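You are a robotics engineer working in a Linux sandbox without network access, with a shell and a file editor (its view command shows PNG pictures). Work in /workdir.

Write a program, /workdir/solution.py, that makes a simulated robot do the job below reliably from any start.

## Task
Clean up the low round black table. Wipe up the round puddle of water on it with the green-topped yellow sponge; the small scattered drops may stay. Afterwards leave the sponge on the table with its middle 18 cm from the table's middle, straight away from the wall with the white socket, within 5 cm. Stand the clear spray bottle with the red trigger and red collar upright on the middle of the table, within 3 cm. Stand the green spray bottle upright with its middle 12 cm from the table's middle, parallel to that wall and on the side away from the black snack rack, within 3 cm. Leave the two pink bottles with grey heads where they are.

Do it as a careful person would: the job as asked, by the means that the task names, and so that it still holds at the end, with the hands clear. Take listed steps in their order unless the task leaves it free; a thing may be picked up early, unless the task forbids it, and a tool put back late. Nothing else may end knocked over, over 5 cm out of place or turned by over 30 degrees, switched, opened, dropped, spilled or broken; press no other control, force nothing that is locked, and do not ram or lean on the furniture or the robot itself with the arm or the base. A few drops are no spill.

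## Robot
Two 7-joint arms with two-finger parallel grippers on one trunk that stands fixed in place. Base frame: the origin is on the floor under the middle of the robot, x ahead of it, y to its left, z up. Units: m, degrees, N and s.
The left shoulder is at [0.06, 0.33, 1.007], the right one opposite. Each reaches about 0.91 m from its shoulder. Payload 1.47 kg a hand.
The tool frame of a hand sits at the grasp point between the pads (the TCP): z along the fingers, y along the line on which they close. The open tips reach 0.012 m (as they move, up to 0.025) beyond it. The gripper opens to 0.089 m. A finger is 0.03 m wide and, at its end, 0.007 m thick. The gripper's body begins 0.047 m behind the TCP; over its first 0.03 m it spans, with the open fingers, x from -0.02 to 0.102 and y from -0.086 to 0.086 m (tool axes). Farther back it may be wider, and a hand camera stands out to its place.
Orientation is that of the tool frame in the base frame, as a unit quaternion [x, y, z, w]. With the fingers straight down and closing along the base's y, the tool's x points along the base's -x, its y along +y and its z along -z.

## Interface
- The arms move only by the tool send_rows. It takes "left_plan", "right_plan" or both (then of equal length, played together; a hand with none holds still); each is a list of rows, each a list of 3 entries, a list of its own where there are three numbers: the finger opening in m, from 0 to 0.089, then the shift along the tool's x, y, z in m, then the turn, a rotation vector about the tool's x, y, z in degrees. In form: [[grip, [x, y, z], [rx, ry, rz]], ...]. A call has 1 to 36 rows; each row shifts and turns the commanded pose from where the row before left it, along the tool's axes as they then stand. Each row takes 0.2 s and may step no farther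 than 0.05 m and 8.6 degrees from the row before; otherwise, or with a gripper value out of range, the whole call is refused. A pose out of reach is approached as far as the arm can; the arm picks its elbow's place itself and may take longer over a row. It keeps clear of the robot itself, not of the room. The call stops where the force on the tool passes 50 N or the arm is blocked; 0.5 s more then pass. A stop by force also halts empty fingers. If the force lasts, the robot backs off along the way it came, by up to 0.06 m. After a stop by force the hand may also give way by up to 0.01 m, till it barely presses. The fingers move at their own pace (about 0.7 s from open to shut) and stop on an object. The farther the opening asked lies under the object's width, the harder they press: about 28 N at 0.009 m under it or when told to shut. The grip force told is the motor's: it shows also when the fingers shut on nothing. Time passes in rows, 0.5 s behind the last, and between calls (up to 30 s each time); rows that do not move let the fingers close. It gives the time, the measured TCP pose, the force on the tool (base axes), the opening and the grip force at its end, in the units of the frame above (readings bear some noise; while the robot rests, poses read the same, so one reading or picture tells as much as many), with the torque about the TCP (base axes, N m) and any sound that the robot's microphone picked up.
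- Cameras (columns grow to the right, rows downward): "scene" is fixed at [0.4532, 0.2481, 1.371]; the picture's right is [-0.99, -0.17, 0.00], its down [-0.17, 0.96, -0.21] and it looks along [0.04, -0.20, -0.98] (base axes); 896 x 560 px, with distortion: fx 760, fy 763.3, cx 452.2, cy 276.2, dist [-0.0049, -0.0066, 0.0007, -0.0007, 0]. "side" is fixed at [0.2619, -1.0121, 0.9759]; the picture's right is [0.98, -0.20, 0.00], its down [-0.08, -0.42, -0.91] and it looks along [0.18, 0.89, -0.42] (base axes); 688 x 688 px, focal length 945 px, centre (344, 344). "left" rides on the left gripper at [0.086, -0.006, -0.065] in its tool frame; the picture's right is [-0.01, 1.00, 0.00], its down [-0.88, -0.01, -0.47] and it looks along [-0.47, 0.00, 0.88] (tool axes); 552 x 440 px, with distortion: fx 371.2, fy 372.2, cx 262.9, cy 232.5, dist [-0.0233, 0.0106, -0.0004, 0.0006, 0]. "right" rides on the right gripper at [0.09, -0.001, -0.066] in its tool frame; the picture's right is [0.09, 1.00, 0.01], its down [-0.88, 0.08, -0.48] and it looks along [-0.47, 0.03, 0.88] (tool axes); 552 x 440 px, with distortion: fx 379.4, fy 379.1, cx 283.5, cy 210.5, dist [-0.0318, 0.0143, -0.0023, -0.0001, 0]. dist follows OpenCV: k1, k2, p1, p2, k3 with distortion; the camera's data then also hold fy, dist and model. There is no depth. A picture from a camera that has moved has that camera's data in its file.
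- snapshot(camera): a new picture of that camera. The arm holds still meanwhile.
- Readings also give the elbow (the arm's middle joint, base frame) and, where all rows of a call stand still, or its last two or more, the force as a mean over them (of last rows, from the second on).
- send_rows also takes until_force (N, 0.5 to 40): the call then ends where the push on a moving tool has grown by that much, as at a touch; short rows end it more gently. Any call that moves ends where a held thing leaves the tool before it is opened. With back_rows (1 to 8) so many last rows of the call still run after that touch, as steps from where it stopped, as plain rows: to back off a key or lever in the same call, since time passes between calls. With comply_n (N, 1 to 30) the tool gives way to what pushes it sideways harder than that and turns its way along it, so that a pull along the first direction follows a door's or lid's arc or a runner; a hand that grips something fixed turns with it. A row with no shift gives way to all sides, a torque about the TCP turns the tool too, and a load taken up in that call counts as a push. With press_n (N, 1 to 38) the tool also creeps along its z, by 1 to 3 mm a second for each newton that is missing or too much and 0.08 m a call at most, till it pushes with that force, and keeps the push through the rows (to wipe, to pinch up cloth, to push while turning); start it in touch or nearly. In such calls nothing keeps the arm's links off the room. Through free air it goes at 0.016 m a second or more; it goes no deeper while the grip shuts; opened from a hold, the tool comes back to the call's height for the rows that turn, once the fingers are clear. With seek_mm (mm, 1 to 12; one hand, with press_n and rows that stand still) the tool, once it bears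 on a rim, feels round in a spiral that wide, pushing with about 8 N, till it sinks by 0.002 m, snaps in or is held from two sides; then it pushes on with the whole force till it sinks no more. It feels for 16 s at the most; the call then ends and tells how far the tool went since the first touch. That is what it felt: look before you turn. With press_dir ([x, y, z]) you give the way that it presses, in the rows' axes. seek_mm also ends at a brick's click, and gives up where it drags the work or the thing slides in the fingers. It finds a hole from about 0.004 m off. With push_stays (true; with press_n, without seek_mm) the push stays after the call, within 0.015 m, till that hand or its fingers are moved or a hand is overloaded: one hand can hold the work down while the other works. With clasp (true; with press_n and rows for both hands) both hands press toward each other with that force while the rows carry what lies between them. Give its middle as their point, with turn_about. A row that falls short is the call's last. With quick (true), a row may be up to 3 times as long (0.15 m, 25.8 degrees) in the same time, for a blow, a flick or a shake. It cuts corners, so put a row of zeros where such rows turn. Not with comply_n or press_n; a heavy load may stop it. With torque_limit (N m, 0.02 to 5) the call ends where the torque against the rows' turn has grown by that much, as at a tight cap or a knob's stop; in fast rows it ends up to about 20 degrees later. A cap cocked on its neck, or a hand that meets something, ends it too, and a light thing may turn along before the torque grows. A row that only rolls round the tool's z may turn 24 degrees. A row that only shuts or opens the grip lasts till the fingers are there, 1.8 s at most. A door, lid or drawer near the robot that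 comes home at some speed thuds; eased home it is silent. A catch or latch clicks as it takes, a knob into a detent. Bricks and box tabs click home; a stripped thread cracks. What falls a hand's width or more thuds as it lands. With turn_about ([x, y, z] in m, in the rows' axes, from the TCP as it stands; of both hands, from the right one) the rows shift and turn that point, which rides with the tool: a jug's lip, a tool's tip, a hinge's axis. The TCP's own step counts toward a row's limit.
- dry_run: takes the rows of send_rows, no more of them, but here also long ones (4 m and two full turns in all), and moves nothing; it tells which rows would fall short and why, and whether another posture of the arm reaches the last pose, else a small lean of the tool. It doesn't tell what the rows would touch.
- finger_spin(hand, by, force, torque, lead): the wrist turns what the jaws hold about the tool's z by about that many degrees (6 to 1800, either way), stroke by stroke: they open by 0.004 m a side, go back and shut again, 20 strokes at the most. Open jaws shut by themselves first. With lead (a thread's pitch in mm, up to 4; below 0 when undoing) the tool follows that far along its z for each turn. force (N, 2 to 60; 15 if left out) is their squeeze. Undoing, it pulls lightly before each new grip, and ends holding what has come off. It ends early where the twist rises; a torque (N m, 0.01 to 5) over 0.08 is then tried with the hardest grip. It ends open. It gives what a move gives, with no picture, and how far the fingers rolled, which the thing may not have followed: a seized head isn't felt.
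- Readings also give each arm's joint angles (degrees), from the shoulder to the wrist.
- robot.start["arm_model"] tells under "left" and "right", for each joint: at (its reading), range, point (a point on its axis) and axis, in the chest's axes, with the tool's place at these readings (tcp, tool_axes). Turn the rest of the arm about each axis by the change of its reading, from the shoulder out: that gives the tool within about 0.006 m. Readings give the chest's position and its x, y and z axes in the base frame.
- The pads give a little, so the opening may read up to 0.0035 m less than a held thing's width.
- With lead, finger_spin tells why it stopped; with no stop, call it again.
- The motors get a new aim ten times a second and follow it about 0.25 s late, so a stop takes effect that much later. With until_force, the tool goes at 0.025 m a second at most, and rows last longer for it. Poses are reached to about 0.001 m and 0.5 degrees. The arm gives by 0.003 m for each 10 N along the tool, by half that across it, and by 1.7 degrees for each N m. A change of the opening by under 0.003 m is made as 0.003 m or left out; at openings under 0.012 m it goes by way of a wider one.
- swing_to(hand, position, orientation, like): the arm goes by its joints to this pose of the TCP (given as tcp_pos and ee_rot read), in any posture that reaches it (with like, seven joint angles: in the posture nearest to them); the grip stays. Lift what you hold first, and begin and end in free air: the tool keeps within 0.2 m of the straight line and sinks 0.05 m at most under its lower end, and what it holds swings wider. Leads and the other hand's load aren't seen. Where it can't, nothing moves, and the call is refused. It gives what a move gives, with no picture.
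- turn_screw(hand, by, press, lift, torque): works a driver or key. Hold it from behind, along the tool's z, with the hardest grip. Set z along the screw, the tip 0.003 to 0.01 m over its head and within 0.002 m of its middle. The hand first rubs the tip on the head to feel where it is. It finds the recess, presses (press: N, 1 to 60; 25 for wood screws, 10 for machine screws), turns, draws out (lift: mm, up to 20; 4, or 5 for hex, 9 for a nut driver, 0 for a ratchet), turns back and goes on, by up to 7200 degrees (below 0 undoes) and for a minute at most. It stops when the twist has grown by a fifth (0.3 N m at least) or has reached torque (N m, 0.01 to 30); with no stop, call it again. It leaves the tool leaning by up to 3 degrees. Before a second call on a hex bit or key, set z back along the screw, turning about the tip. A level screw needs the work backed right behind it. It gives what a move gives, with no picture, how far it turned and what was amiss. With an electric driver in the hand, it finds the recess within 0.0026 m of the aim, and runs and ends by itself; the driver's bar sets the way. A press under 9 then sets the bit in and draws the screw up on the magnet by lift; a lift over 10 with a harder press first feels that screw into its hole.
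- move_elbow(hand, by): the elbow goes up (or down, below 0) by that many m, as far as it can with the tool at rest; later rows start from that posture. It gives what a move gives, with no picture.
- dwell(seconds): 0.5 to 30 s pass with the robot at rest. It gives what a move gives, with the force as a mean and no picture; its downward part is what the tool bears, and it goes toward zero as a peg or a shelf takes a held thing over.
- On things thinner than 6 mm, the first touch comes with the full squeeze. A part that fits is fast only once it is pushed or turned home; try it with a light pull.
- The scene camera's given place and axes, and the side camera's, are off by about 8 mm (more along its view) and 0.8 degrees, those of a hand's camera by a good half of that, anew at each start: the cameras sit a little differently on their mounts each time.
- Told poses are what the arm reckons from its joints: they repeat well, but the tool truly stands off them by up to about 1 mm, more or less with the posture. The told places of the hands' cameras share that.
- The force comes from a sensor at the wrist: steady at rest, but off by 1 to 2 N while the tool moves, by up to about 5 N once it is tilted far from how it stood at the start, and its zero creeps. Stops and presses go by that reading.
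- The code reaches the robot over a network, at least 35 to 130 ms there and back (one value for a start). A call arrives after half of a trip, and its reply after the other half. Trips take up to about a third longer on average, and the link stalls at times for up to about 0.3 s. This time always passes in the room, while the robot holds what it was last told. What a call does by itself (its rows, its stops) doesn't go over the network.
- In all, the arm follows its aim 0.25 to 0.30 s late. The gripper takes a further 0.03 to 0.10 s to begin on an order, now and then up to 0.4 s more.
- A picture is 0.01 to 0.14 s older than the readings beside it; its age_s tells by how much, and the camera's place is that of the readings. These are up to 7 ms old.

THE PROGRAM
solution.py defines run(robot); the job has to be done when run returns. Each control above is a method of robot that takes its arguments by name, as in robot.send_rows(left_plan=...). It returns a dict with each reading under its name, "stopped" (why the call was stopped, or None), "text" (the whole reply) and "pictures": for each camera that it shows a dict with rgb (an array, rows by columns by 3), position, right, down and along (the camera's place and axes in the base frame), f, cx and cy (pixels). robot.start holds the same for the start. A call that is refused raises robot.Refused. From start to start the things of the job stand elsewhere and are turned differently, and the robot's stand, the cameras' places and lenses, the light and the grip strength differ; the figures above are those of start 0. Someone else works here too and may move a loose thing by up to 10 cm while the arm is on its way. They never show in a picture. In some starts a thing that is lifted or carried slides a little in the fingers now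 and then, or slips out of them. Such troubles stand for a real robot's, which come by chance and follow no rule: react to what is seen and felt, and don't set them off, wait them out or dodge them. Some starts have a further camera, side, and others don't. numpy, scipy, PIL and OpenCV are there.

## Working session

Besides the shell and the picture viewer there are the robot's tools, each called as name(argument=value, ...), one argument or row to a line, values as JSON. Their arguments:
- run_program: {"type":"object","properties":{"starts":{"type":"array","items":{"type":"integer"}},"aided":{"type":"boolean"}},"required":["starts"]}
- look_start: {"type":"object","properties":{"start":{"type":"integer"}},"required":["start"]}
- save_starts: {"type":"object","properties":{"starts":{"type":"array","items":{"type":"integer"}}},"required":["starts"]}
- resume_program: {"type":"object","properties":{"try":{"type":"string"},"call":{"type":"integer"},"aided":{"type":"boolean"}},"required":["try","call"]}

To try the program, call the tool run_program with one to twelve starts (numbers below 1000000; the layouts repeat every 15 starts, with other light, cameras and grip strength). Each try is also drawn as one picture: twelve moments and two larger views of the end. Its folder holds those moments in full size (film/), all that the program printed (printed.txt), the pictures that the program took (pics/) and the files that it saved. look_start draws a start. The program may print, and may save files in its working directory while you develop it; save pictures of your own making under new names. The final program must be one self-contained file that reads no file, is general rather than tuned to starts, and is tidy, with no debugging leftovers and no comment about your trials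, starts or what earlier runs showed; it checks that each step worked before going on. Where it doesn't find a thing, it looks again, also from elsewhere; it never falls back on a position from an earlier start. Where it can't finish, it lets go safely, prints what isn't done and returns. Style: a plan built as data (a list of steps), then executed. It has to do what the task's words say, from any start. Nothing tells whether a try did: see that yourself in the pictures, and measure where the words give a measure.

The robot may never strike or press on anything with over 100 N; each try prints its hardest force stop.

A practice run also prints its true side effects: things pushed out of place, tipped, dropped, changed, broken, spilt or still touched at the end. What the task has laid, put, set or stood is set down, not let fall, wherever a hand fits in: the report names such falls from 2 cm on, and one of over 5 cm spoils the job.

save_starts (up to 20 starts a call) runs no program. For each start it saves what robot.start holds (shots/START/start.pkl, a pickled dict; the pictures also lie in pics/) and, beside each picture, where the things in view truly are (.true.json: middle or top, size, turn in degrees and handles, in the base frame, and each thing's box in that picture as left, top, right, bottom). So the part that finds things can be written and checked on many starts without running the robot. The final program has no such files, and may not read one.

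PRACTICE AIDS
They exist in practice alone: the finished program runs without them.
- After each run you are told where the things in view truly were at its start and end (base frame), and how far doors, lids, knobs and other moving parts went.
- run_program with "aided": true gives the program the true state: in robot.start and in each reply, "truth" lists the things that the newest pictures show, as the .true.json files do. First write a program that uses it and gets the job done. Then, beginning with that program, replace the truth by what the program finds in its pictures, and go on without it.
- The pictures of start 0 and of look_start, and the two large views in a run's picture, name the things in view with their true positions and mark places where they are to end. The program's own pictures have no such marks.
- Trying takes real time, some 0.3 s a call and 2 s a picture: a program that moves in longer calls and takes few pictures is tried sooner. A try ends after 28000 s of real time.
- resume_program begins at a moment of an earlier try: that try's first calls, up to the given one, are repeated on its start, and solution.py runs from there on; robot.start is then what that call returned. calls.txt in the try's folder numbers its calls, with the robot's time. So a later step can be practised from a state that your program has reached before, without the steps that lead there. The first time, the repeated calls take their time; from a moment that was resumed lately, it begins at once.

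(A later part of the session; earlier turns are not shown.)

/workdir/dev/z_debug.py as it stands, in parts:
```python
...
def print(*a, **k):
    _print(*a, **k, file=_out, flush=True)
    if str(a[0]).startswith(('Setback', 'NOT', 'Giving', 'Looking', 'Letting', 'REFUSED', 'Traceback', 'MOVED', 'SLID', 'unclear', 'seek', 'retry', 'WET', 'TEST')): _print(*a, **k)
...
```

run_program(
  starts=[500010,511113,522215,533314,544411,555517,566619,577721,588822,599923,610034,621128],
)

```text
start 500010: the program ran to its end; ended at 228 s after 122 calls; force stops 0; side effects: none; picture: runs/016_start500010/film.png
truly, at the start (base frame, m): sponge middle [0.487, -0.095, 0.316]; round table top [0.563, 0.161, 0.3], turned -48.0 degrees; green spray bottle middle [0.31, 0.171, 0.371], turned -48.0 degrees; clear spray bottle middle [0.629, -0.07, 0.369], turned -53.0 degrees; clear bottle's nozzle middle [0.595, -0.026, 0.476], turned to 90.0 degrees (shut 0.0, open 90.0); red-collared spray head middle [0.624, -0.063, 0.398], turned -53.0 degrees; trigger middle [0.601, -0.034, 0.445], turned to -0.0 degrees (shut 0.0, open 20.0); hooded spray head middle [0.305, 0.177, 0.403], turned -48.0 degrees; green bottle's nozzle middle [0.27, 0.216, 0.483], turned to 90.0 degrees (shut 0.0, open 90.0); trigger middle [0.276, 0.209, 0.448], turned to -0.0 degrees (shut 0.0, open 20.0); pink bottle's nozzle middle [0.626, 0.418, 0.476], turned to 90.0 degrees (shut 0.0, open 90.0); trigger middle [0.633, 0.411, 0.445], turned to -0.0 degrees (shut 0.0, open 20.0); pink-collared spray head middle [0.658, 0.383, 0.398], turned -48.0 degrees; pink spray bottle middle [0.663, 0.377, 0.369], turned -48.0 degrees; pink bottle's nozzle middle [0.761, 0.27,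 0.476], turned to 90.0 degrees (shut 0.0, open 90.0); trigger middle [0.767, 0.262, 0.445], turned to -0.0 degrees (shut 0.0, open 20.0)
truly, at the end (base frame, m): sponge middle [0.431, 0.036, 0.316]; round table top [0.563, 0.161, 0.3], turned -48.0 degrees; green spray bottle middle [0.482, 0.246, 0.371], turned -48.0 degrees; clear spray bottle middle [0.563, 0.159, 0.369], turned 47.0 degrees; green bottle's nozzle middle [0.442, 0.29, 0.483], turned to 90.0 degrees (shut 0.0, open 90.0)
truly, parts that move: clear bottle's nozzle turns from 0 (shut) to 90 (open) degrees: 90 at the start, 90 to 90 on the way, 90 at the end; trigger turns from 0 (shut) to 20 (open) degrees: -0 at the start, -0 to -0 on the way, -0 at the end; green bottle's nozzle turns from 0 (shut) to 90 (open) degrees: 90 at the start, 90 to 90 on the way, 90 at the end; trigger turns from 0 (shut) to 20 (open) degrees: -0 at the start, -0 to -0 on the way, -0 at the end; pink bottle's nozzle turns from 0 (shut) to 90 (open) degrees: 90 at the start, 90 to 90 on the way, 90 at the end; trigger turns from 0 (shut) to 20 (open) degrees: -0 at the start, -0 to -0 on the way, -0 at the end; pink bottle's nozzle turns from 0 (shut) to 90 (open) degrees: 90 at the start, 90 to 90 on the way, 90 at the end; trigger turns from 0 (shut) to 20 (open) degrees: -0 at the start, -0 to -0 on the way, -0 at the end
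Done: wipe up the puddle with the sponge.
Done: leave the sponge 18 cm from the middle, away from the wall.
Done: stand the clear spray bottle on the middle.
Done: stand the green spray bottle 12 cm from the middle, away from the rack.

start 511113: the program ran to its end; ended at 222 s after 119 calls; force stops 0; side effects: none; picture: runs/016_start511113/film.png
truly, at the start (base frame, m): sponge middle [0.487, -0.117, 0.309]; round table top [0.541, 0.138, 0.293], turned -45.0 degrees; green spray bottle middle [0.29, 0.136, 0.364], turned -48.0 degrees; clear spray bottle middle [0.633, -0.087, 0.362], turned -41.0 degrees; clear bottle's nozzle middle [0.591, -0.051, 0.469], turned to 90.0 degrees (shut 0.0, open 90.0); red-collared spray head middle [0.626, -0.082, 0.391], turned -41.0 degrees; trigger middle [0.598, -0.057, 0.438], turned to -0.0 degrees (shut 0.0, open 20.0); hooded spray head middle [0.286, 0.142, 0.396], turned -48.0 degrees; green bottle's nozzle middle [0.251, 0.181, 0.476], turned to 90.0 degrees (shut 0.0, open 90.0); trigger middle [0.257, 0.174, 0.441], turned to -0.0 degrees (shut 0.0, open 20.0); pink bottle's nozzle middle [0.593, 0.398, 0.469], turned to 90.0 degrees (shut 0.0, open 90.0); pink-collared spray head middle [0.626, 0.365, 0.391], turned -45.0 degrees; trigger middle [0.599, 0.391, 0.438], turned to -0.0 degrees (shut 0.0, open 20.0); pink bottle's nozzle middle [0.733, 0.256, 0.469], turned to 90.0 degrees (shut 0.0, open 90.0); trigger middle [0.74, 0.249, 0.438], turned to -0.0 degrees (shut 0.0, open 20.0); pink spray bottle middle [0.631, 0.359, 0.362], turned -45.0 degrees
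truly, at the end (base frame, m): sponge middle [0.414, 0.006, 0.309]; round table top [0.541, 0.138, 0.293], turned -45.0 degrees; green spray bottle middle [0.454, 0.219, 0.364], turned -49.0 degrees; clear spray bottle middle [0.538, 0.137, 0.362], turned 29.0 degrees; green bottle's nozzle middle [0.415, 0.264, 0.476], turned to 90.0 degrees (shut 0.0, open 90.0)
truly, parts that move: clear bottle's nozzle turns from 0 (shut) to 90 (open) degrees: 90 at the start, 90 to 90 on the way, 90 at the end; trigger turns from 0 (shut) to 20 (open) degrees: -0 at the start, -0 to -0 on the way, -0 at the end; green bottle's nozzle turns from 0 (shut) to 90 (open) degrees: 90 at the start, 90 to 90 on the way, 90 at the end; trigger turns from 0 (shut) to 20 (open) degrees: -0 at the start, -0 to -0 on the way, -0 at the end; pink bottle's nozzle turns from 0 (shut) to 90 (open) degrees: 90 at the start, 90 to 90 on the way, 90 at the end; trigger turns from 0 (shut) to 20 (open) degrees: -0 at the start, -0 to -0 on the way, -0 at the end; pink bottle's nozzle turns from 0 (shut) to 90 (open) degrees: 90 at the start, 90 to 90 on the way, 90 at the end; trigger turns from 0 (shut) to 20 (open) degrees: -0 at the start, -0 to -0 on the way, -0 at the end
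Done: wipe up the puddle with the sponge.
Done: leave the sponge 18 cm from the middle, away from the wall.
Done: stand the clear spray bottle on the middle.
Done: stand the green spray bottle 12 cm from the middle, away from the rack.

start 522215: the program ran to its end; ended at 219 s after 119 calls; force stops 0; side effects: none; picture: runs/016_start522215/film.png
truly, at the start (base frame, m): sponge middle [0.505, -0.167, 0.317]; round table top [0.592, 0.099, 0.3], turned -48.0 degrees; green spray bottle middle [0.328, 0.113, 0.371], turned -48.0 degrees; clear spray bottle middle [0.669, -0.147, 0.37], turned -43.0 degrees; clear bottle's nozzle middle [0.629, -0.11, 0.477], turned to 90.0 degrees (shut 0.0, open 90.0); pink bottle's nozzle middle [0.655, 0.357, 0.477], turned to 90.0 degrees (shut 0.0, open 90.0); trigger middle [0.636, -0.116, 0.446], turned to -0.0 degrees (shut 0.0, open 20.0); red-collared spray head middle [0.663, -0.141, 0.398], turned -43.0 degrees; pink-collared spray head middle [0.686, 0.322, 0.398], turned -48.0 degrees; trigger middle [0.661, 0.35, 0.446], turned to -0.0 degrees (shut 0.0, open 20.0); pink bottle's nozzle middle [0.789, 0.208, 0.477], turned to 90.0 degrees (shut 0.0, open 90.0); pink spray bottle middle [0.692, 0.316, 0.37], turned -48.0 degrees; trigger middle [0.795, 0.201, 0.446], turned to -0.0 degrees (shut 0.0, open 20.0); pink-collared spray head middle [0.82, 0.173, 0.398], turned -48.0 degrees; hooded spray head middle [0.323, 0.119, 0.404], turned -48.0 degrees; green bottle's nozzle middle [0.288, 0.158, 0.484], turned to 90.0 degrees (shut 0.0, open 90.0)
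truly, at the end (base frame, m): sponge middle [0.459, -0.026, 0.317]; round table top [0.592, 0.099, 0.3], turned -48.0 degrees; green spray bottle middle [0.506, 0.184, 0.371], turned -49.0 degrees; clear spray bottle middle [0.59, 0.097, 0.37], turned 28.0 degrees; green bottle's nozzle middle [0.467, 0.23, 0.484], turned to 90.0 degrees (shut 0.0, open 90.0)
truly, parts that move: clear bottle's nozzle turns from 0 (shut) to 90 (open) degrees: 90 at the start, 90 to 90 on the way, 90 at the end; pink bottle's nozzle turns from 0 (shut) to 90 (open) degrees: 90 at the start, 90 to 90 on the way, 90 at the end; trigger turns from 0 (shut) to 20 (open) degrees: -0 at the start, -0 to -0 on the way, -0 at the end; trigger turns from 0 (shut) to 20 (open) degrees: -0 at the start, -0 to -0 on the way, -0 at the end; pink bottle's nozzle turns from 0 (shut) to 90 (open) degrees: 90 at the start, 90 to 90 on the way, 90 at the end; trigger turns from 0 (shut) to 20 (open) degrees: -0 at the start, -0 to -0 on the way, -0 at the end; green bottle's nozzle turns from 0 (shut) to 90 (open) degrees: 90 at the start, 90 to 90 on the way, 90 at the end; trigger turns from 0 (shut) to 20 (open) degrees: -0 at the start, -0 to -0 on the way, -0 at the end
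Done: wipe up the puddle with the sponge.
Done: leave the sponge 18 cm from the middle, away from the wall.
Done: stand the clear spray bottle on the middle.
Done: stand the green spray bottle 12 cm from the middle, away from the rack.

start 533314: the program ran to its end; ended at 217 s after 120 calls; force stops 0; side effects: none; picture: runs/016_start533314/film.png
truly, at the start (base frame, m): sponge middle [0.513, -0.164, 0.309]; round table top [0.559, 0.091, 0.293], turned -42.0 degrees; green spray bottle middle [0.304, 0.069, 0.364], turned -45.0 degrees; clear spray bottle middle [0.669, -0.135, 0.362], turned -39.0 degrees; pink bottle's nozzle middle [0.598, 0.353, 0.469], turned to 90.0 degrees (shut 0.0, open 90.0); pink-collared spray head middle [0.632, 0.322, 0.391], turned -42.0 degrees; trigger middle [0.605, 0.347, 0.438], turned to -0.0 degrees (shut 0.0, open 20.0); clear bottle's nozzle middle [0.627, -0.101, 0.469], turned to 90.0 degrees (shut 0.0, open 90.0); red-collared spray head middle [0.663, -0.13, 0.391], turned -39.0 degrees; trigger middle [0.634, -0.107, 0.438], turned to -0.0 degrees (shut 0.0, open 20.0); pink bottle's nozzle middle [0.745, 0.218, 0.469], turned to 90.0 degrees (shut 0.0, open 90.0); trigger middle [0.752, 0.212, 0.438], turned to -0.0 degrees (shut 0.0, open 20.0); pink spray bottle middle [0.638, 0.316, 0.362], turned -42.0 degrees; pink-collared spray head middle [0.78, 0.187, 0.391], turned -42.0 degrees; pink spray bottle middle [0.786, 0.181, 0.362], turned -42.0 degrees; hooded spray head middle [0.299, 0.075, 0.396], turned -45.0 degrees
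truly, at the end (base frame, m): sponge middle [0.435, -0.043, 0.309]; round table top [0.559, 0.091, 0.293], turned -42.0 degrees; green spray bottle middle [0.471, 0.171, 0.364], turned -45.0 degrees; clear spray bottle middle [0.559, 0.091, 0.362], turned 6.0 degrees; pink bottle's nozzle middle [0.598, 0.353, 0.469], turned to 90.0 degrees (shut 0.0, open 90.0); green bottle's nozzle middle [0.428, 0.214, 0.476], turned to 90.0 degrees (shut 0.0, open 90.0)
truly, parts that move: pink bottle's nozzle turns from 0 (shut) to 90 (open) degrees: 90 at the start, 90 to 90 on the way, 90 at the end; trigger turns from 0 (shut) to 20 (open) degrees: -0 at the start, -0 to -0 on the way, -0 at the end; clear bottle's nozzle turns from 0 (shut) to 90 (open) degrees: 90 at the start, 90 to 90 on the way, 90 at the end; trigger turns from 0 (shut) to 20 (open) degrees: -0 at the start, -0 to -0 on the way, -0 at the end; pink bottle's nozzle turns from 0 (shut) to 90 (open) degrees: 90 at the start, 90 to 90 on the way, 90 at the end; trigger turns from 0 (shut) to 20 (open) degrees: -0 at the start, -0 to -0 on the way, -0 at the end; green bottle's nozzle turns from 0 (shut) to 90 (open) degrees: 90 at the start, 90 to 90 on the way, 90 at the end; pink bottle's nozzle turns from 0 (shut) to 90 (open) degrees: 90 at the start, 90 to 90 on the way, 90 at the end
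Done: wipe up the puddle with the sponge.
Done: leave the sponge 18 cm from the middle, away from the wall.
Done: stand the clear spray bottle on the middle.
Done: stand the green spray bottle 12 cm from the middle, away from the rack.

start 544411: the program ran to its end; ended at 212 s after 119 calls; force stops 0; side effects: none; picture: runs/016_start544411/film.png
truly, at the start (base frame, m): sponge middle [0.527, -0.204, 0.308]; round table top [0.566, 0.062, 0.291], turned -38.0 degrees; green spray bottle middle [0.305, 0.032, 0.362], turned -43.0 degrees; clear spray bottle middle [0.691, -0.166, 0.361], turned -39.0 degrees; clear bottle's nozzle middle [0.649, -0.131, 0.468], turned to 90.0 degrees (shut 0.0, open 90.0); red-collared spray head middle [0.685, -0.161, 0.389], turned -39.0 degrees; trigger middle [0.656, -0.137, 0.436], turned to -0.0 degrees (shut 0.0, open 20.0); hooded spray head middle [0.3, 0.037, 0.395], turned -43.0 degrees; green bottle's nozzle middle [0.261, 0.072, 0.474], turned to 90.0 degrees (shut 0.0, open 90.0); pink-collared spray head middle [0.622, 0.297, 0.389], turned -38.0 degrees; pink bottle's nozzle middle [0.585, 0.326, 0.468], turned to 90.0 degrees (shut 0.0, open 90.0); trigger middle [0.268, 0.066, 0.44], turned to -0.0 degrees (shut 0.0, open 20.0); trigger middle [0.593, 0.32, 0.436], turned to -0.0 degrees (shut 0.0, open 20.0); pink bottle's nozzle middle [0.742, 0.202, 0.468], turned to 90.0 degrees (shut 0.0, open 90.0); trigger middle [0.75, 0.196, 0.436], turned to -0.0 degrees (shut 0.0, open 20.0); pink spray bottle middle [0.628, 0.292, 0.361], turned -38.0 degrees
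truly, at the end (base frame, m): sponge middle [0.451, -0.081, 0.308]; round table top [0.566, 0.062, 0.291], turned -38.0 degrees; green spray bottle middle [0.468, 0.136, 0.362], turned -42.0 degrees; clear spray bottle middle [0.566, 0.06, 0.361], turned 5.0 degrees; pink bottle's nozzle middle [0.585, 0.326, 0.468], turned to 90.0 degrees (shut 0.0, open 90.0); green bottle's nozzle middle [0.423, 0.176, 0.474], turned to 90.0 degrees (shut 0.0, open 90.0); trigger middle [0.593, 0.32, 0.436], turned to -0.0 degrees (shut 0.0, open 20.0); trigger middle [0.431, 0.169, 0.44], turned to -0.0 degrees (shut 0.0, open 20.0); pink-collared spray head middle [0.622, 0.297, 0.389], turned -38.0 degrees; hooded spray head middle [0.463, 0.141, 0.395], turned -42.0 degrees
truly, parts that move: clear bottle's nozzle turns from 0 (shut) to 90 (open) degrees: 90 at the start, 90 to 90 on the way, 90 at the end; trigger turns from 0 (shut) to 20 (open) degrees: -0 at the start, -0 to -0 on the way, -0 at the end; green bottle's nozzle turns from 0 (shut) to 90 (open) degrees: 90 at the start, 90 to 90 on the way, 90 at the end; pink bottle's nozzle turns from 0 (shut) to 90 (open) degrees: 90 at the start, 90 to 90 on the way, 90 at the end; trigger turns from 0 (shut) to 20 (open) degrees: -0 at the start, -0 to -0 on the way, -0 at the end; trigger turns from 0 (shut) to 20 (open) degrees: -0 at the start, -0 to -0 on the way, -0 at the end; pink bottle's nozzle turns from 0 (shut) to 90 (open) degrees: 90 at the start, 90 to 90 on the way, 90 at the end; trigger turns from 0 (shut) to 20 (open) degrees: -0 at the start, -0 to -0 on the way, -0 at the end
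Done: wipe up the puddle with the sponge.
Done: leave the sponge 18 cm from the middle, away from the wall.
Done: stand the clear spray bottle on the middle.
Done: stand the green spray bottle 12 cm from the middle, away from the rack.

start 555517: the program ran to its end; ended at 250 s after 144 calls; force stops 0; side effects: none; picture: runs/016_start555517/film.png
truly, at the start (base frame, m): sponge middle [0.407, -0.155, 0.313]; round table top [0.619, 0.018, 0.297], turned -84.0 degrees; green spray bottle middle [0.422, 0.192, 0.368], turned -80.0 degrees; clear spray bottle middle [0.54, -0.222, 0.367], turned -84.0 degrees; clear bottle's nozzle middle [0.534, -0.167, 0.474], turned to 90.0 degrees (shut 0.0, open 90.0); red-collared spray head middle [0.539, -0.214, 0.395], turned -84.0 degrees; trigger middle [0.535, -0.177, 0.442], turned to -0.0 degrees (shut 0.0, open 20.0); hooded spray head middle [0.421, 0.199, 0.401], turned -80.0 degrees; green bottle's nozzle middle [0.412, 0.251, 0.48], turned to 90.0 degrees (shut 0.0, open 90.0); trigger middle [0.413, 0.241, 0.446], turned to -0.0 degrees (shut 0.0, open 20.0); pink bottle's nozzle middle [0.823, 0.187, 0.474], turned to 90.0 degrees (shut 0.0, open 90.0); pink-collared spray head middle [0.828, 0.141, 0.395], turned -84.0 degrees; trigger middle [0.824, 0.178, 0.442], turned to -0.0 degrees (shut 0.0, open 20.0); pink-collared spray head middle [0.847, -0.058, 0.395], turned -84.0 degrees; pink bottle's nozzle middle [0.843, -0.012, 0.474], turned to 90.0 degrees (shut 0.0, open 90.0); trigger middle [0.843, -0.021, 0.442], turned to -0.0 degrees (shut 0.0, open 20.0)
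truly, at the end (base frame, m): sponge middle [0.437, -0.001, 0.313]; round table top [0.619, 0.018, 0.297], turned -84.0 degrees; green spray bottle middle [0.604, 0.135, 0.368], turned -80.0 degrees; clear spray bottle middle [0.618, 0.018, 0.367], turned -129.0 degrees; green bottle's nozzle middle [0.594, 0.194, 0.48], turned to 90.0 degrees (shut 0.0, open 90.0); trigger middle [0.596, 0.185, 0.446], turned to -0.0 degrees (shut 0.0, open 20.0)
truly, parts that move: clear bottle's nozzle turns from 0 (shut) to 90 (open) degrees: 90 at the start, 90 to 90 on the way, 90 at the end; trigger turns from 0 (shut) to 20 (open) degrees: -0 at the start, -0 to -0 on the way, -0 at the end; green bottle's nozzle turns from 0 (shut) to 90 (open) degrees: 90 at the start, 90 to 90 on the way, 90 at the end; trigger turns from 0 (shut) to 20 (open) degrees: -0 at the start, -0 to -0 on the way, -0 at the end; pink bottle's nozzle turns from 0 (shut) to 90 (open) degrees: 90 at the start, 90 to 90 on the way, 90 at the end; trigger turns from 0 (shut) to 20 (open) degrees: -0 at the start, -0 to -0 on the way, -0 at the end; pink bottle's nozzle turns from 0 (shut) to 90 (open) degrees: 90 at the start, 90 to 90 on the way, 90 at the end; trigger turns from 0 (shut) to 20 (open) degrees: -0 at the start, -0 to -0 on the way, -0 at the end
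Done: wipe up the puddle with the sponge.
Done: leave the sponge 18 cm from the middle, away from the wall.
Done: stand the clear spray bottle on the middle.
Done: stand the green spray bottle 12 cm from the middle, away from the rack.

start 566619: the program ran to its end; ended at 246 s after 131 calls; force stops 0; side effects: none; picture: runs/016_start566619/film.png
truly, at the start (base frame, m): sponge middle [0.424, -0.164, 0.309]; round table top [0.514, 0.083, 0.292], turned -50.0 degrees; green spray bottle middle [0.26, 0.092, 0.363], turned -56.0 degrees; clear spray bottle middle [0.583, -0.142, 0.362], turned -51.0 degrees; clear bottle's nozzle middle [0.548, -0.099, 0.469], turned to 90.0 degrees (shut 0.0, open 90.0); red-collared spray head middle [0.577, -0.135, 0.391], turned -51.0 degrees; trigger middle [0.554, -0.106, 0.438], turned to -0.0 degrees (shut 0.0, open 20.0); pink bottle's nozzle middle [0.588, 0.337, 0.469], turned to 90.0 degrees (shut 0.0, open 90.0); pink-collared spray head middle [0.618, 0.301, 0.391], turned -50.0 degrees; trigger middle [0.595, 0.329, 0.438], turned to -0.0 degrees (shut 0.0, open 20.0); pink bottle's nozzle middle [0.716, 0.183, 0.469], turned to 90.0 degrees (shut 0.0, open 90.0); trigger middle [0.722, 0.175, 0.438], turned to -0.0 degrees (shut 0.0, open 20.0); pink-collared spray head middle [0.746, 0.147, 0.391], turned -50.0 degrees; pink spray bottle middle [0.624, 0.294, 0.362], turned -50.0 degrees; pink spray bottle middle [0.751, 0.14, 0.362], turned -50.0 degrees; hooded spray head middle [0.256, 0.098, 0.396], turned -56.0 degrees
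truly, at the end (base frame, m): sponge middle [0.372, -0.031, 0.309]; round table top [0.514, 0.083, 0.292], turned -50.0 degrees; green spray bottle middle [0.438, 0.175, 0.363], turned -56.0 degrees; clear spray bottle middle [0.512, 0.079, 0.362], turned -95.0 degrees; green bottle's nozzle middle [0.405, 0.224, 0.476], turned to 90.0 degrees (shut 0.0, open 90.0); pink bottle's nozzle middle [0.588, 0.337, 0.469], turned to 90.0 degrees (shut 0.0, open 90.0); trigger middle [0.41, 0.216, 0.441], turned to -0.0 degrees (shut 0.0, open 20.0)
truly, parts that move: clear bottle's nozzle turns from 0 (shut) to 90 (open) degrees: 90 at the start, 90 to 90 on the way, 90 at the end; trigger turns from 0 (shut) to 20 (open) degrees: -0 at the start, -0 to -0 on the way, -0 at the end; pink bottle's nozzle turns from 0 (shut) to 90 (open) degrees: 90 at the start, 90 to 90 on the way, 90 at the end; trigger turns from 0 (shut) to 20 (open) degrees: -0 at the start, -0 to -0 on the way, -0 at the end; pink bottle's nozzle turns from 0 (shut) to 90 (open) degrees: 90 at the start, 90 to 90 on the way, 90 at the end; trigger turns from 0 (shut) to 20 (open) degrees: -0 at the start, -0 to -0 on the way, -0 at the end; green bottle's nozzle turns from 0 (shut) to 90 (open) degrees: 90 at the start, 90 to 90 on the way, 90 at the end; trigger turns from 0 (shut) to 20 (open) degrees: -0 at the start, -0 to -0 on the way, -0 at the end
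Setback in 'stand the green spray bottle 12 cm from the middle, away from the rack': the left arm did not get there: stopped in row 11 (left hand): the arm was blocked (arm near the robot's body); the commanded pose is now the measured one.
Done: wipe up the puddle with the sponge.
Done: leave the sponge 18 cm from the middle, away from the wall.
Done: stand the clear spray bottle on the middle.
Done: stand the green spray bottle 12 cm from the middle, away from the rack.

start 577721: the program ran to its end; ended at 213 s after 121 calls; force stops 0; side effects: none; picture: runs/016_start577721/film.png
truly, at the start (base frame, m): sponge middle [0.495, -0.164, 0.315]; round table top [0.56, 0.108, 0.299], turned -45.0 degrees; green spray bottle middle [0.303, 0.1, 0.37], turned -45.0 degrees; clear spray bottle middle [0.656, -0.118, 0.368], turned -41.0 degrees; red-collared spray head middle [0.65, -0.112, 0.397], turned -41.0 degrees; clear bottle's nozzle middle [0.614, -0.082, 0.476], turned to 90.0 degrees (shut 0.0, open 90.0); trigger middle [0.621, -0.088, 0.444], turned to -0.0 degrees (shut 0.0, open 20.0); hooded spray head middle [0.298, 0.105, 0.402], turned -45.0 degrees; green bottle's nozzle middle [0.261, 0.142, 0.482], turned to 90.0 degrees (shut 0.0, open 90.0); pink bottle's nozzle middle [0.612, 0.368, 0.476], turned to 90.0 degrees (shut 0.0, open 90.0); pink-collared spray head middle [0.645, 0.334, 0.397], turned -45.0 degrees; trigger middle [0.268, 0.135, 0.447], turned to -0.0 degrees (shut 0.0, open 20.0); trigger middle [0.619, 0.361, 0.444], turned to -0.0 degrees (shut 0.0, open 20.0); pink bottle's nozzle middle [0.753, 0.225, 0.476], turned to 90.0 degrees (shut 0.0, open 90.0); trigger middle [0.759, 0.218, 0.444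], turned to -0.0 degrees (shut 0.0, open 20.0); pink spray bottle middle [0.651, 0.328, 0.368], turned -45.0 degrees
truly, at the end (base frame, m): sponge middle [0.432, -0.021, 0.315]; round table top [0.56, 0.108, 0.299], turned -45.0 degrees; green spray bottle middle [0.474, 0.19, 0.37], turned -45.0 degrees; clear spray bottle middle [0.56, 0.105, 0.368], turned 29.0 degrees; green bottle's nozzle middle [0.431, 0.232, 0.482], turned to 90.0 degrees (shut 0.0, open 90.0); pink bottle's nozzle middle [0.612, 0.368, 0.476], turned to 90.0 degrees (shut 0.0, open 90.0); trigger middle [0.438, 0.225, 0.447], turned to -0.0 degrees (shut 0.0, open 20.0)
truly, parts that move: clear bottle's nozzle turns from 0 (shut) to 90 (open) degrees: 90 at the start, 90 to 90 on the way, 90 at the end; trigger turns from 0 (shut) to 20 (open) degrees: -0 at the start, -0 to -0 on the way, -0 at the end; green bottle's nozzle turns from 0 (shut) to 90 (open) degrees: 90 at the start, 90 to 90 on the way, 90 at the end; pink bottle's nozzle turns from 0 (shut) to 90 (open) degrees: 90 at the start, 90 to 90 on the way, 90 at the end; trigger turns from 0 (shut) to 20 (open) degrees: -0 at the start, -0 to -0 on the way, -0 at the end; trigger turns from 0 (shut) to 20 (open) degrees: -0 at the start, -0 to -0 on the way, -0 at the end; pink bottle's nozzle turns from 0 (shut) to 90 (open) degrees: 90 at the start, 90 to 90 on the way, 90 at the end; trigger turns from 0 (shut) to 20 (open) degrees: -0 at the start, -0 to -0 on the way, -0 at the end
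Done: wipe up the puddle with the sponge.
Done: leave the sponge 18 cm from the middle, away from the wall.
Done: stand the clear spray bottle on the middle.
Done: stand the green spray bottle 12 cm from the middle, away from the rack.

start 588822: the program ran to its end; ended at 220 s after 119 calls; force stops 0; side effects: none; picture: runs/016_start588822/film.png
truly, at the start (base frame, m): sponge middle [0.504, -0.194, 0.321]; round table top [0.584, 0.078, 0.305], turned -49.0 degrees; green spray bottle middle [0.33, 0.088, 0.376], turned -50.0 degrees; clear spray bottle middle [0.656, -0.171, 0.375], turned -43.0 degrees; pink bottle's nozzle middle [0.652, 0.335, 0.482], turned to 90.0 degrees (shut 0.0, open 90.0); pink-collared spray head middle [0.682, 0.299, 0.403], turned -49.0 degrees; trigger middle [0.658, 0.327, 0.45], turned to -0.0 degrees (shut 0.0, open 20.0); clear bottle's nozzle middle [0.616, -0.133, 0.482], turned to 90.0 degrees (shut 0.0, open 90.0); red-collared spray head middle [0.65, -0.165, 0.403], turned -43.0 degrees; pink bottle's nozzle middle [0.783, 0.184, 0.482], turned to 90.0 degrees (shut 0.0, open 90.0); trigger middle [0.623, -0.139, 0.45], turned to -0.0 degrees (shut 0.0, open 20.0); trigger middle [0.789, 0.177, 0.45], turned to -0.0 degrees (shut 0.0, open 20.0); pink-collared spray head middle [0.814, 0.148, 0.403], turned -49.0 degrees; pink spray bottle middle [0.688, 0.293, 0.375], turned -49.0 degrees; hooded spray head middle [0.325, 0.094, 0.409], turned -50.0 degrees; green bottle's nozzle middle [0.291, 0.134, 0.488], turned to 90.0 degrees (shut 0.0, open 90.0)
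truly, at the end (base frame, m): sponge middle [0.447, -0.039, 0.321]; round table top [0.584, 0.078, 0.305], turned -49.0 degrees; green spray bottle middle [0.505, 0.167, 0.376], turned -50.0 degrees; clear spray bottle middle [0.584, 0.076, 0.375], turned 27.0 degrees; green bottle's nozzle middle [0.467, 0.213, 0.488], turned to 90.0 degrees (shut 0.0, open 90.0); trigger middle [0.473, 0.205, 0.454], turned to -0.0 degrees (shut 0.0, open 20.0); pink bottle's nozzle middle [0.652, 0.335, 0.482], turned to 90.0 degrees (shut 0.0, open 90.0); trigger middle [0.658, 0.327, 0.45], turned to -0.0 degrees (shut 0.0, open 20.0)
truly, parts that move: pink bottle's nozzle turns from 0 (shut) to 90 (open) degrees: 90 at the start, 90 to 90 on the way, 90 at the end; trigger turns from 0 (shut) to 20 (open) degrees: -0 at the start, -0 to -0 on the way, -0 at the end; clear bottle's nozzle turns from 0 (shut) to 90 (open) degrees: 90 at the start, 90 to 90 on the way, 90 at the end; pink bottle's nozzle turns from 0 (shut) to 90 (open) degrees: 90 at the start, 90 to 90 on the way, 90 at the end; trigger turns from 0 (shut) to 20 (open) degrees: -0 at the start, -0 to -0 on the way, -0 at the end; trigger turns from 0 (shut) to 20 (open) degrees: -0 at the start, -0 to -0 on the way, -0 at the end; green bottle's nozzle turns from 0 (shut) to 90 (open) degrees: 90 at the start, 90 to 90 on the way, 90 at the end; trigger turns from 0 (shut) to 20 (open) degrees: -0 at the start, -0 to -0 on the way, -0 at the end
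Done: wipe up the puddle with the sponge.
Done: leave the sponge 18 cm from the middle, away from the wall.
Done: stand the clear spray bottle on the middle.
Done: stand the green spray bottle 12 cm from the middle, away from the rack.

start 599923: the program ran to its end; ended at 210 s after 119 calls; force stops 0; side effects: none; picture: runs/016_start599923/film.png
truly, at the start (base frame, m): sponge middle [0.503, -0.15, 0.321]; round table top [0.57, 0.104, 0.305], turned -46.0 degrees; green spray bottle middle [0.299, 0.104, 0.376], turned -41.0 degrees; clear spray bottle middle [0.659, -0.139, 0.374], turned -48.0 degrees; pink bottle's nozzle middle [0.624, 0.364, 0.482], turned to 90.0 degrees (shut 0.0, open 90.0); pink-collared spray head middle [0.657, 0.33, 0.403], turned -46.0 degrees; trigger middle [0.631, 0.357, 0.45], turned to -0.0 degrees (shut 0.0, open 20.0); clear bottle's nozzle middle [0.622, -0.098, 0.482], turned to 90.0 degrees (shut 0.0, open 90.0); pink bottle's nozzle middle [0.764, 0.22, 0.482], turned to 90.0 degrees (shut 0.0, open 90.0); red-collared spray head middle [0.654, -0.133, 0.403], turned -48.0 degrees; trigger middle [0.629, -0.105, 0.45], turned to -0.0 degrees (shut 0.0, open 20.0); trigger middle [0.77, 0.213, 0.45], turned to -0.0 degrees (shut 0.0, open 20.0); pink spray bottle middle [0.663, 0.324, 0.374], turned -46.0 degrees; pink-collared spray head middle [0.796, 0.186, 0.403], turned -46.0 degrees; pink spray bottle middle [0.802, 0.18, 0.374], turned -46.0 degrees; hooded spray head middle [0.294, 0.109, 0.409], turned -41.0 degrees
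truly, at the end (base frame, m): sponge middle [0.44, -0.026, 0.321]; round table top [0.57, 0.104, 0.305], turned -46.0 degrees; green spray bottle middle [0.482, 0.186, 0.376], turned -40.0 degrees; clear spray bottle middle [0.568, 0.102, 0.374], turned 22.0 degrees; green bottle's nozzle middle [0.436, 0.225, 0.488], turned to 90.0 degrees (shut 0.0, open 90.0); pink bottle's nozzle middle [0.624, 0.364, 0.482], turned to 90.0 degrees (shut 0.0, open 90.0)
truly, parts that move: pink bottle's nozzle turns from 0 (shut) to 90 (open) degrees: 90 at the start, 90 to 90 on the way, 90 at the end; trigger turns from 0 (shut) to 20 (open) degrees: -0 at the start, -0 to -0 on the way, -0 at the end; clear bottle's nozzle turns from 0 (shut) to 90 (open) degrees: 90 at the start, 90 to 90 on the way, 90 at the end; pink bottle's nozzle turns from 0 (shut) to 90 (open) degrees: 90 at the start, 90 to 90 on the way, 90 at the end; trigger turns from 0 (shut) to 20 (open) degrees: -0 at the start, -0 to -0 on the way, -0 at the end; trigger turns from 0 (shut) to 20 (open) degrees: -0 at the start, -0 to -0 on the way, -0 at the end; green bottle's nozzle turns from 0 (shut) to 90 (open) degrees: 90 at the start, 90 to 90 on the way, 90 at the end; trigger turns from 0 (shut) to 20 (open) degrees: -0 at the start, -0 to -0 on the way, -0 at the end
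Done: wipe up the puddle with the sponge.
Done: leave the sponge 18 cm from the middle, away from the wall.
Done: stand the clear spray bottle on the middle.
Done: stand the green spray bottle 12 cm from the middle, away from the rack.

start 610034: the program ran to its end; ended at 262 s after 145 calls; force stops 0; side effects: none; picture: runs/016_start610034/film.png
truly, at the start (base frame, m): sponge middle [0.492, -0.137, 0.312]; round table top [0.555, 0.127, 0.295], turned -44.0 degrees; green spray bottle middle [0.293, 0.121, 0.366], turned -49.0 degrees; clear spray bottle middle [0.64, -0.106, 0.365], turned -44.0 degrees; pink-collared spray head middle [0.634, 0.355, 0.393], turned -44.0 degrees; pink bottle's nozzle middle [0.6, 0.388, 0.472], turned to 90.0 degrees (shut 0.0, open 90.0); red-collared spray head middle [0.634, -0.1, 0.393], turned -44.0 degrees; clear bottle's nozzle middle [0.6, -0.067, 0.472], turned to 90.0 degrees (shut 0.0, open 90.0); trigger middle [0.607, 0.381, 0.44], turned to -0.0 degrees (shut 0.0, open 20.0); pink bottle's nozzle middle [0.744, 0.249, 0.472], turned to 90.0 degrees (shut 0.0, open 90.0); trigger middle [0.607, -0.074, 0.44], turned to -0.0 degrees (shut 0.0, open 20.0); trigger middle [0.751, 0.242, 0.44], turned to -0.0 degrees (shut 0.0, open 20.0); pink spray bottle middle [0.639, 0.35, 0.365], turned -44.0 degrees; pink-collared spray head middle [0.778, 0.216, 0.393], turned -44.0 degrees; pink spray bottle middle [0.783, 0.211, 0.365], turned -44.0 degrees; hooded spray head middle [0.288, 0.127, 0.399], turned -49.0 degrees
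truly, at the end (base frame, m): sponge middle [0.428, -0.004, 0.312]; round table top [0.555, 0.127, 0.295], turned -44.0 degrees; green spray bottle middle [0.468, 0.208, 0.366], turned -49.0 degrees; clear spray bottle middle [0.552, 0.125, 0.365], turned 25.0 degrees; green bottle's nozzle middle [0.428, 0.253, 0.478], turned to 90.0 degrees (shut 0.0, open 90.0); pink bottle's nozzle middle [0.6, 0.388, 0.472], turned to 90.0 degrees (shut 0.0, open 90.0); trigger middle [0.435, 0.246, 0.444], turned to -0.0 degrees (shut 0.0, open 20.0); trigger middle [0.607, 0.381, 0.44], turned to -0.0 degrees (shut 0.0, open 20.0)
truly, parts that move: pink bottle's nozzle turns from 0 (shut) to 90 (open) degrees: 90 at the start, 90 to 90 on the way, 90 at the end; clear bottle's nozzle turns from 0 (shut) to 90 (open) degrees: 90 at the start, 90 to 90 on the way, 90 at the end; trigger turns from 0 (shut) to 20 (open) degrees: -0 at the start, -0 to -0 on the way, -0 at the end; pink bottle's nozzle turns from 0 (shut) to 90 (open) degrees: 90 at the start, 90 to 90 on the way, 90 at the end; trigger turns from 0 (shut) to 20 (open) degrees: -0 at the start, -0 to -0 on the way, -0 at the end; trigger turns from 0 (shut) to 20 (open) degrees: -0 at the start, -0 to -0 on the way, -0 at the end; green bottle's nozzle turns from 0 (shut) to 90 (open) degrees: 90 at the start, 90 to 90 on the way, 90 at the end; pink bottle's nozzle turns from 0 (shut) to 90 (open) degrees: 90 at the start, 90 to 90 on the way, 90 at the end
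Done: wipe up the puddle with the sponge.
Done: leave the sponge 18 cm from the middle, away from the wall.
Done: stand the clear spray bottle on the middle.
Done: stand the green spray bottle 12 cm from the middle, away from the rack.

start 621128: the program ran to its end; ended at 217 s after 121 calls; force stops 0; side effects: none; picture: runs/016_start621128/film.png
truly, at the start (base frame, m): sponge middle [0.503, -0.174, 0.311]; round table top [0.549, 0.089, 0.295], turned -44.0 degrees; green spray bottle middle [0.29, 0.074, 0.366], turned -42.0 degrees; clear spray bottle middle [0.653, -0.135, 0.364], turned -42.0 degrees; pink bottle's nozzle middle [0.593, 0.35, 0.471], turned to 90.0 degrees (shut 0.0, open 90.0); pink-collared spray head middle [0.627, 0.318, 0.393], turned -44.0 degrees; trigger middle [0.6, 0.344, 0.44], turned to -0.0 degrees (shut 0.0, open 20.0); clear bottle's nozzle middle [0.612, -0.098, 0.471], turned to 90.0 degrees (shut 0.0, open 90.0); red-collared spray head middle [0.647, -0.13, 0.393], turned -42.0 degrees; pink bottle's nozzle middle [0.738, 0.212, 0.471], turned to 90.0 degrees (shut 0.0, open 90.0); trigger middle [0.619, -0.105, 0.44], turned to -0.0 degrees (shut 0.0, open 20.0); trigger middle [0.745, 0.205, 0.44], turned to -0.0 degrees (shut 0.0, open 20.0); pink-collared spray head middle [0.772, 0.18, 0.393], turned -44.0 degrees; pink spray bottle middle [0.633, 0.312, 0.364], turned -44.0 degrees; hooded spray head middle [0.285, 0.079, 0.398], turned -42.0 degrees; green bottle's nozzle middle [0.246, 0.115, 0.478], turned to 90.0 degrees (shut 0.0, open 90.0)
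truly, at the end (base frame, m): sponge middle [0.432, -0.051, 0.311]; round table top [0.549, 0.089, 0.295], turned -44.0 degrees; green spray bottle middle [0.454, 0.165, 0.366], turned -42.0 degrees; clear spray bottle middle [0.55, 0.087, 0.364], turned 3.0 degrees; pink bottle's nozzle middle [0.593, 0.35, 0.471], turned to 90.0 degrees (shut 0.0, open 90.0); green bottle's nozzle middle [0.41, 0.206, 0.478], turned to 90.0 degrees (shut 0.0, open 90.0); trigger middle [0.6, 0.344, 0.44], turned to -0.0 degrees (shut 0.0, open 20.0)
truly, parts that move: pink bottle's nozzle turns from 0 (shut) to 90 (open) degrees: 90 at the start, 90 to 90 on the way, 90 at the end; trigger turns from 0 (shut) to 20 (open) degrees: -0 at the start, -0 to -0 on the way, -0 at the end; clear bottle's nozzle turns from 0 (shut) to 90 (open) degrees: 90 at the start, 90 to 90 on the way, 90 at the end; pink bottle's nozzle turns from 0 (shut) to 90 (open) degrees: 90 at the start, 90 to 90 on the way, 90 at the end; trigger turns from 0 (shut) to 20 (open) degrees: -0 at the start, -0 to -0 on the way, -0 at the end; trigger turns from 0 (shut) to 20 (open) degrees: -0 at the start, -0 to -0 on the way, -0 at the end; green bottle's nozzle turns from 0 (shut) to 90 (open) degrees: 90 at the start, 90 to 90 on the way, 90 at the end; trigger turns from 0 (shut) to 20 (open) degrees: -0 at the start, -0 to -0 on the way, -0 at the end
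Done: wipe up the puddle with the sponge.
Done: leave the sponge 18 cm from the middle, away from the wall.
Done: stand the clear spray bottle on the middle.
Done: stand the green spray bottle 12 cm from the middle, away from the rack.
```

```bash
cd /workdir/dev && cat > goals.py <<'EOF'
import numpy as np,sys
h=lambda d:np.array([np.cos(np.radians(d)),np.sin(np.radians(d))])
for l in sys.stdin:
    s,sx,sy,tx,ty,yaw,gx,gy,cx,cy=map(float,l.split()); t=np.array([tx,ty])
    print(int(s),'mm off: sponge',round(1000*np.linalg.norm([sx,sy]-(t-.18*h(yaw+90)))),'clear',round(1000*np.linalg.norm([cx,cy]-t)),'green',round(1000*np.linalg.norm([gx,gy]-(t+.12*h(yaw+180)))))
EOF
python3 goals.py <<'EOF'
500010 .431 .036 .563 .161 -48 .482 .246 .563 .159
511113 .414 .006 .541 .138 -45 .454 .219 .538 .137
522215 .459 -.026 .592 .099 -48 .506 .184 .59 .097
533314 .435 -.043 .559 .091 -42 .471 .171 .559 .091
544411 .451 -.081 .566 .062 -38 .468 .136 .566 .06
555517 .437 -.001 .619 .018 -84 .604 .135 .618 .018
566619 .372 -.031 .514 .083 -50 .438 .175 .512 .079
577721 .432 -.021 .56 .108 -45 .474 .19 .56 .105
588822 .447 -.039 .584 .078 -49 .505 .167 .584 .076
599923 .44 -.026 .57 .104 -46 .482 .186 .568 .102
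610034 .428 -.004 .555 .127 -44 .468 .208 .552 .125
621128 .432 -.051 .549 .089 -44 .454 .165 .55 .087
EOF
cat > ends.py <<'EOF'
import glob,sys,cv2,numpy as np
ims=[]
for d in sorted(glob.glob(f'/workdir/runs/{sys.argv[1]}_*')):
    f=sorted(glob.glob(d+'/pics/*scene.png'))
    pair=[cv2.resize(cv2.imread(x),(400,250),interpolation=cv2.INTER_AREA) for x in (f[2],f[-1])]
    im=np.hstack(pair); im=(255*(im/255)**0.75).astype(np.uint8)
    cv2.putText(im,d.split('start')[1],(5,18),0,0.6,(0,255,255),2); ims.append(im)
if len(ims)%2: ims.append(ims[0]*0)
cv2.imwrite(sys.argv[2],np.vstack([np.hstack(ims[i:i+2]) for i in range(0,len(ims),2)]))
EOF
python3 ends.py 016 ends16.png; ls ../runs/016_start566619; sed -n 92,108p ../runs/016_start566619/calls.txt | cut -c1-260
```

```text
500010 mm off: sponge 5 clear 2 green 4
511113 mm off: sponge 5 clear 3 green 4
522215 mm off: sponge 5 clear 3 green 7
533314 mm off: sponge 4 clear 0 green 1
544411 mm off: sponge 4 clear 2 green 3
555517 mm off: sponge 3 clear 1 green 3
566619 mm off: sponge 4 clear 4 green 1
577721 mm off: sponge 2 clear 3 green 3
588822 mm off: sponge 2 clear 2 green 2
599923 mm off: sponge 5 clear 3 green 6
610034 mm off: sponge 2 clear 4 green 2
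621128 mm off: sponge 13 clear 2 green 11
calls.txt
film
film.png
pics
printed.txt
solution.py
92 177.8 s snapshot
93 179.9 s swing_to
94 181.9 s dry_run
95 186.3 s send_rows
96 186.5 s snapshot
97 186.7 s snapshot
98 189.0 s send_rows
99 189.1 s snapshot
100 189.3 s snapshot
101 193.1 s send_rows
102 193.2 s dry_run
103 197.5 s send_rows
104 197.7 s snapshot
105 201.4 s swing_to
106 203.4 s dry_run
107 207.9 s send_rows
108 208.0 s snapshot
```

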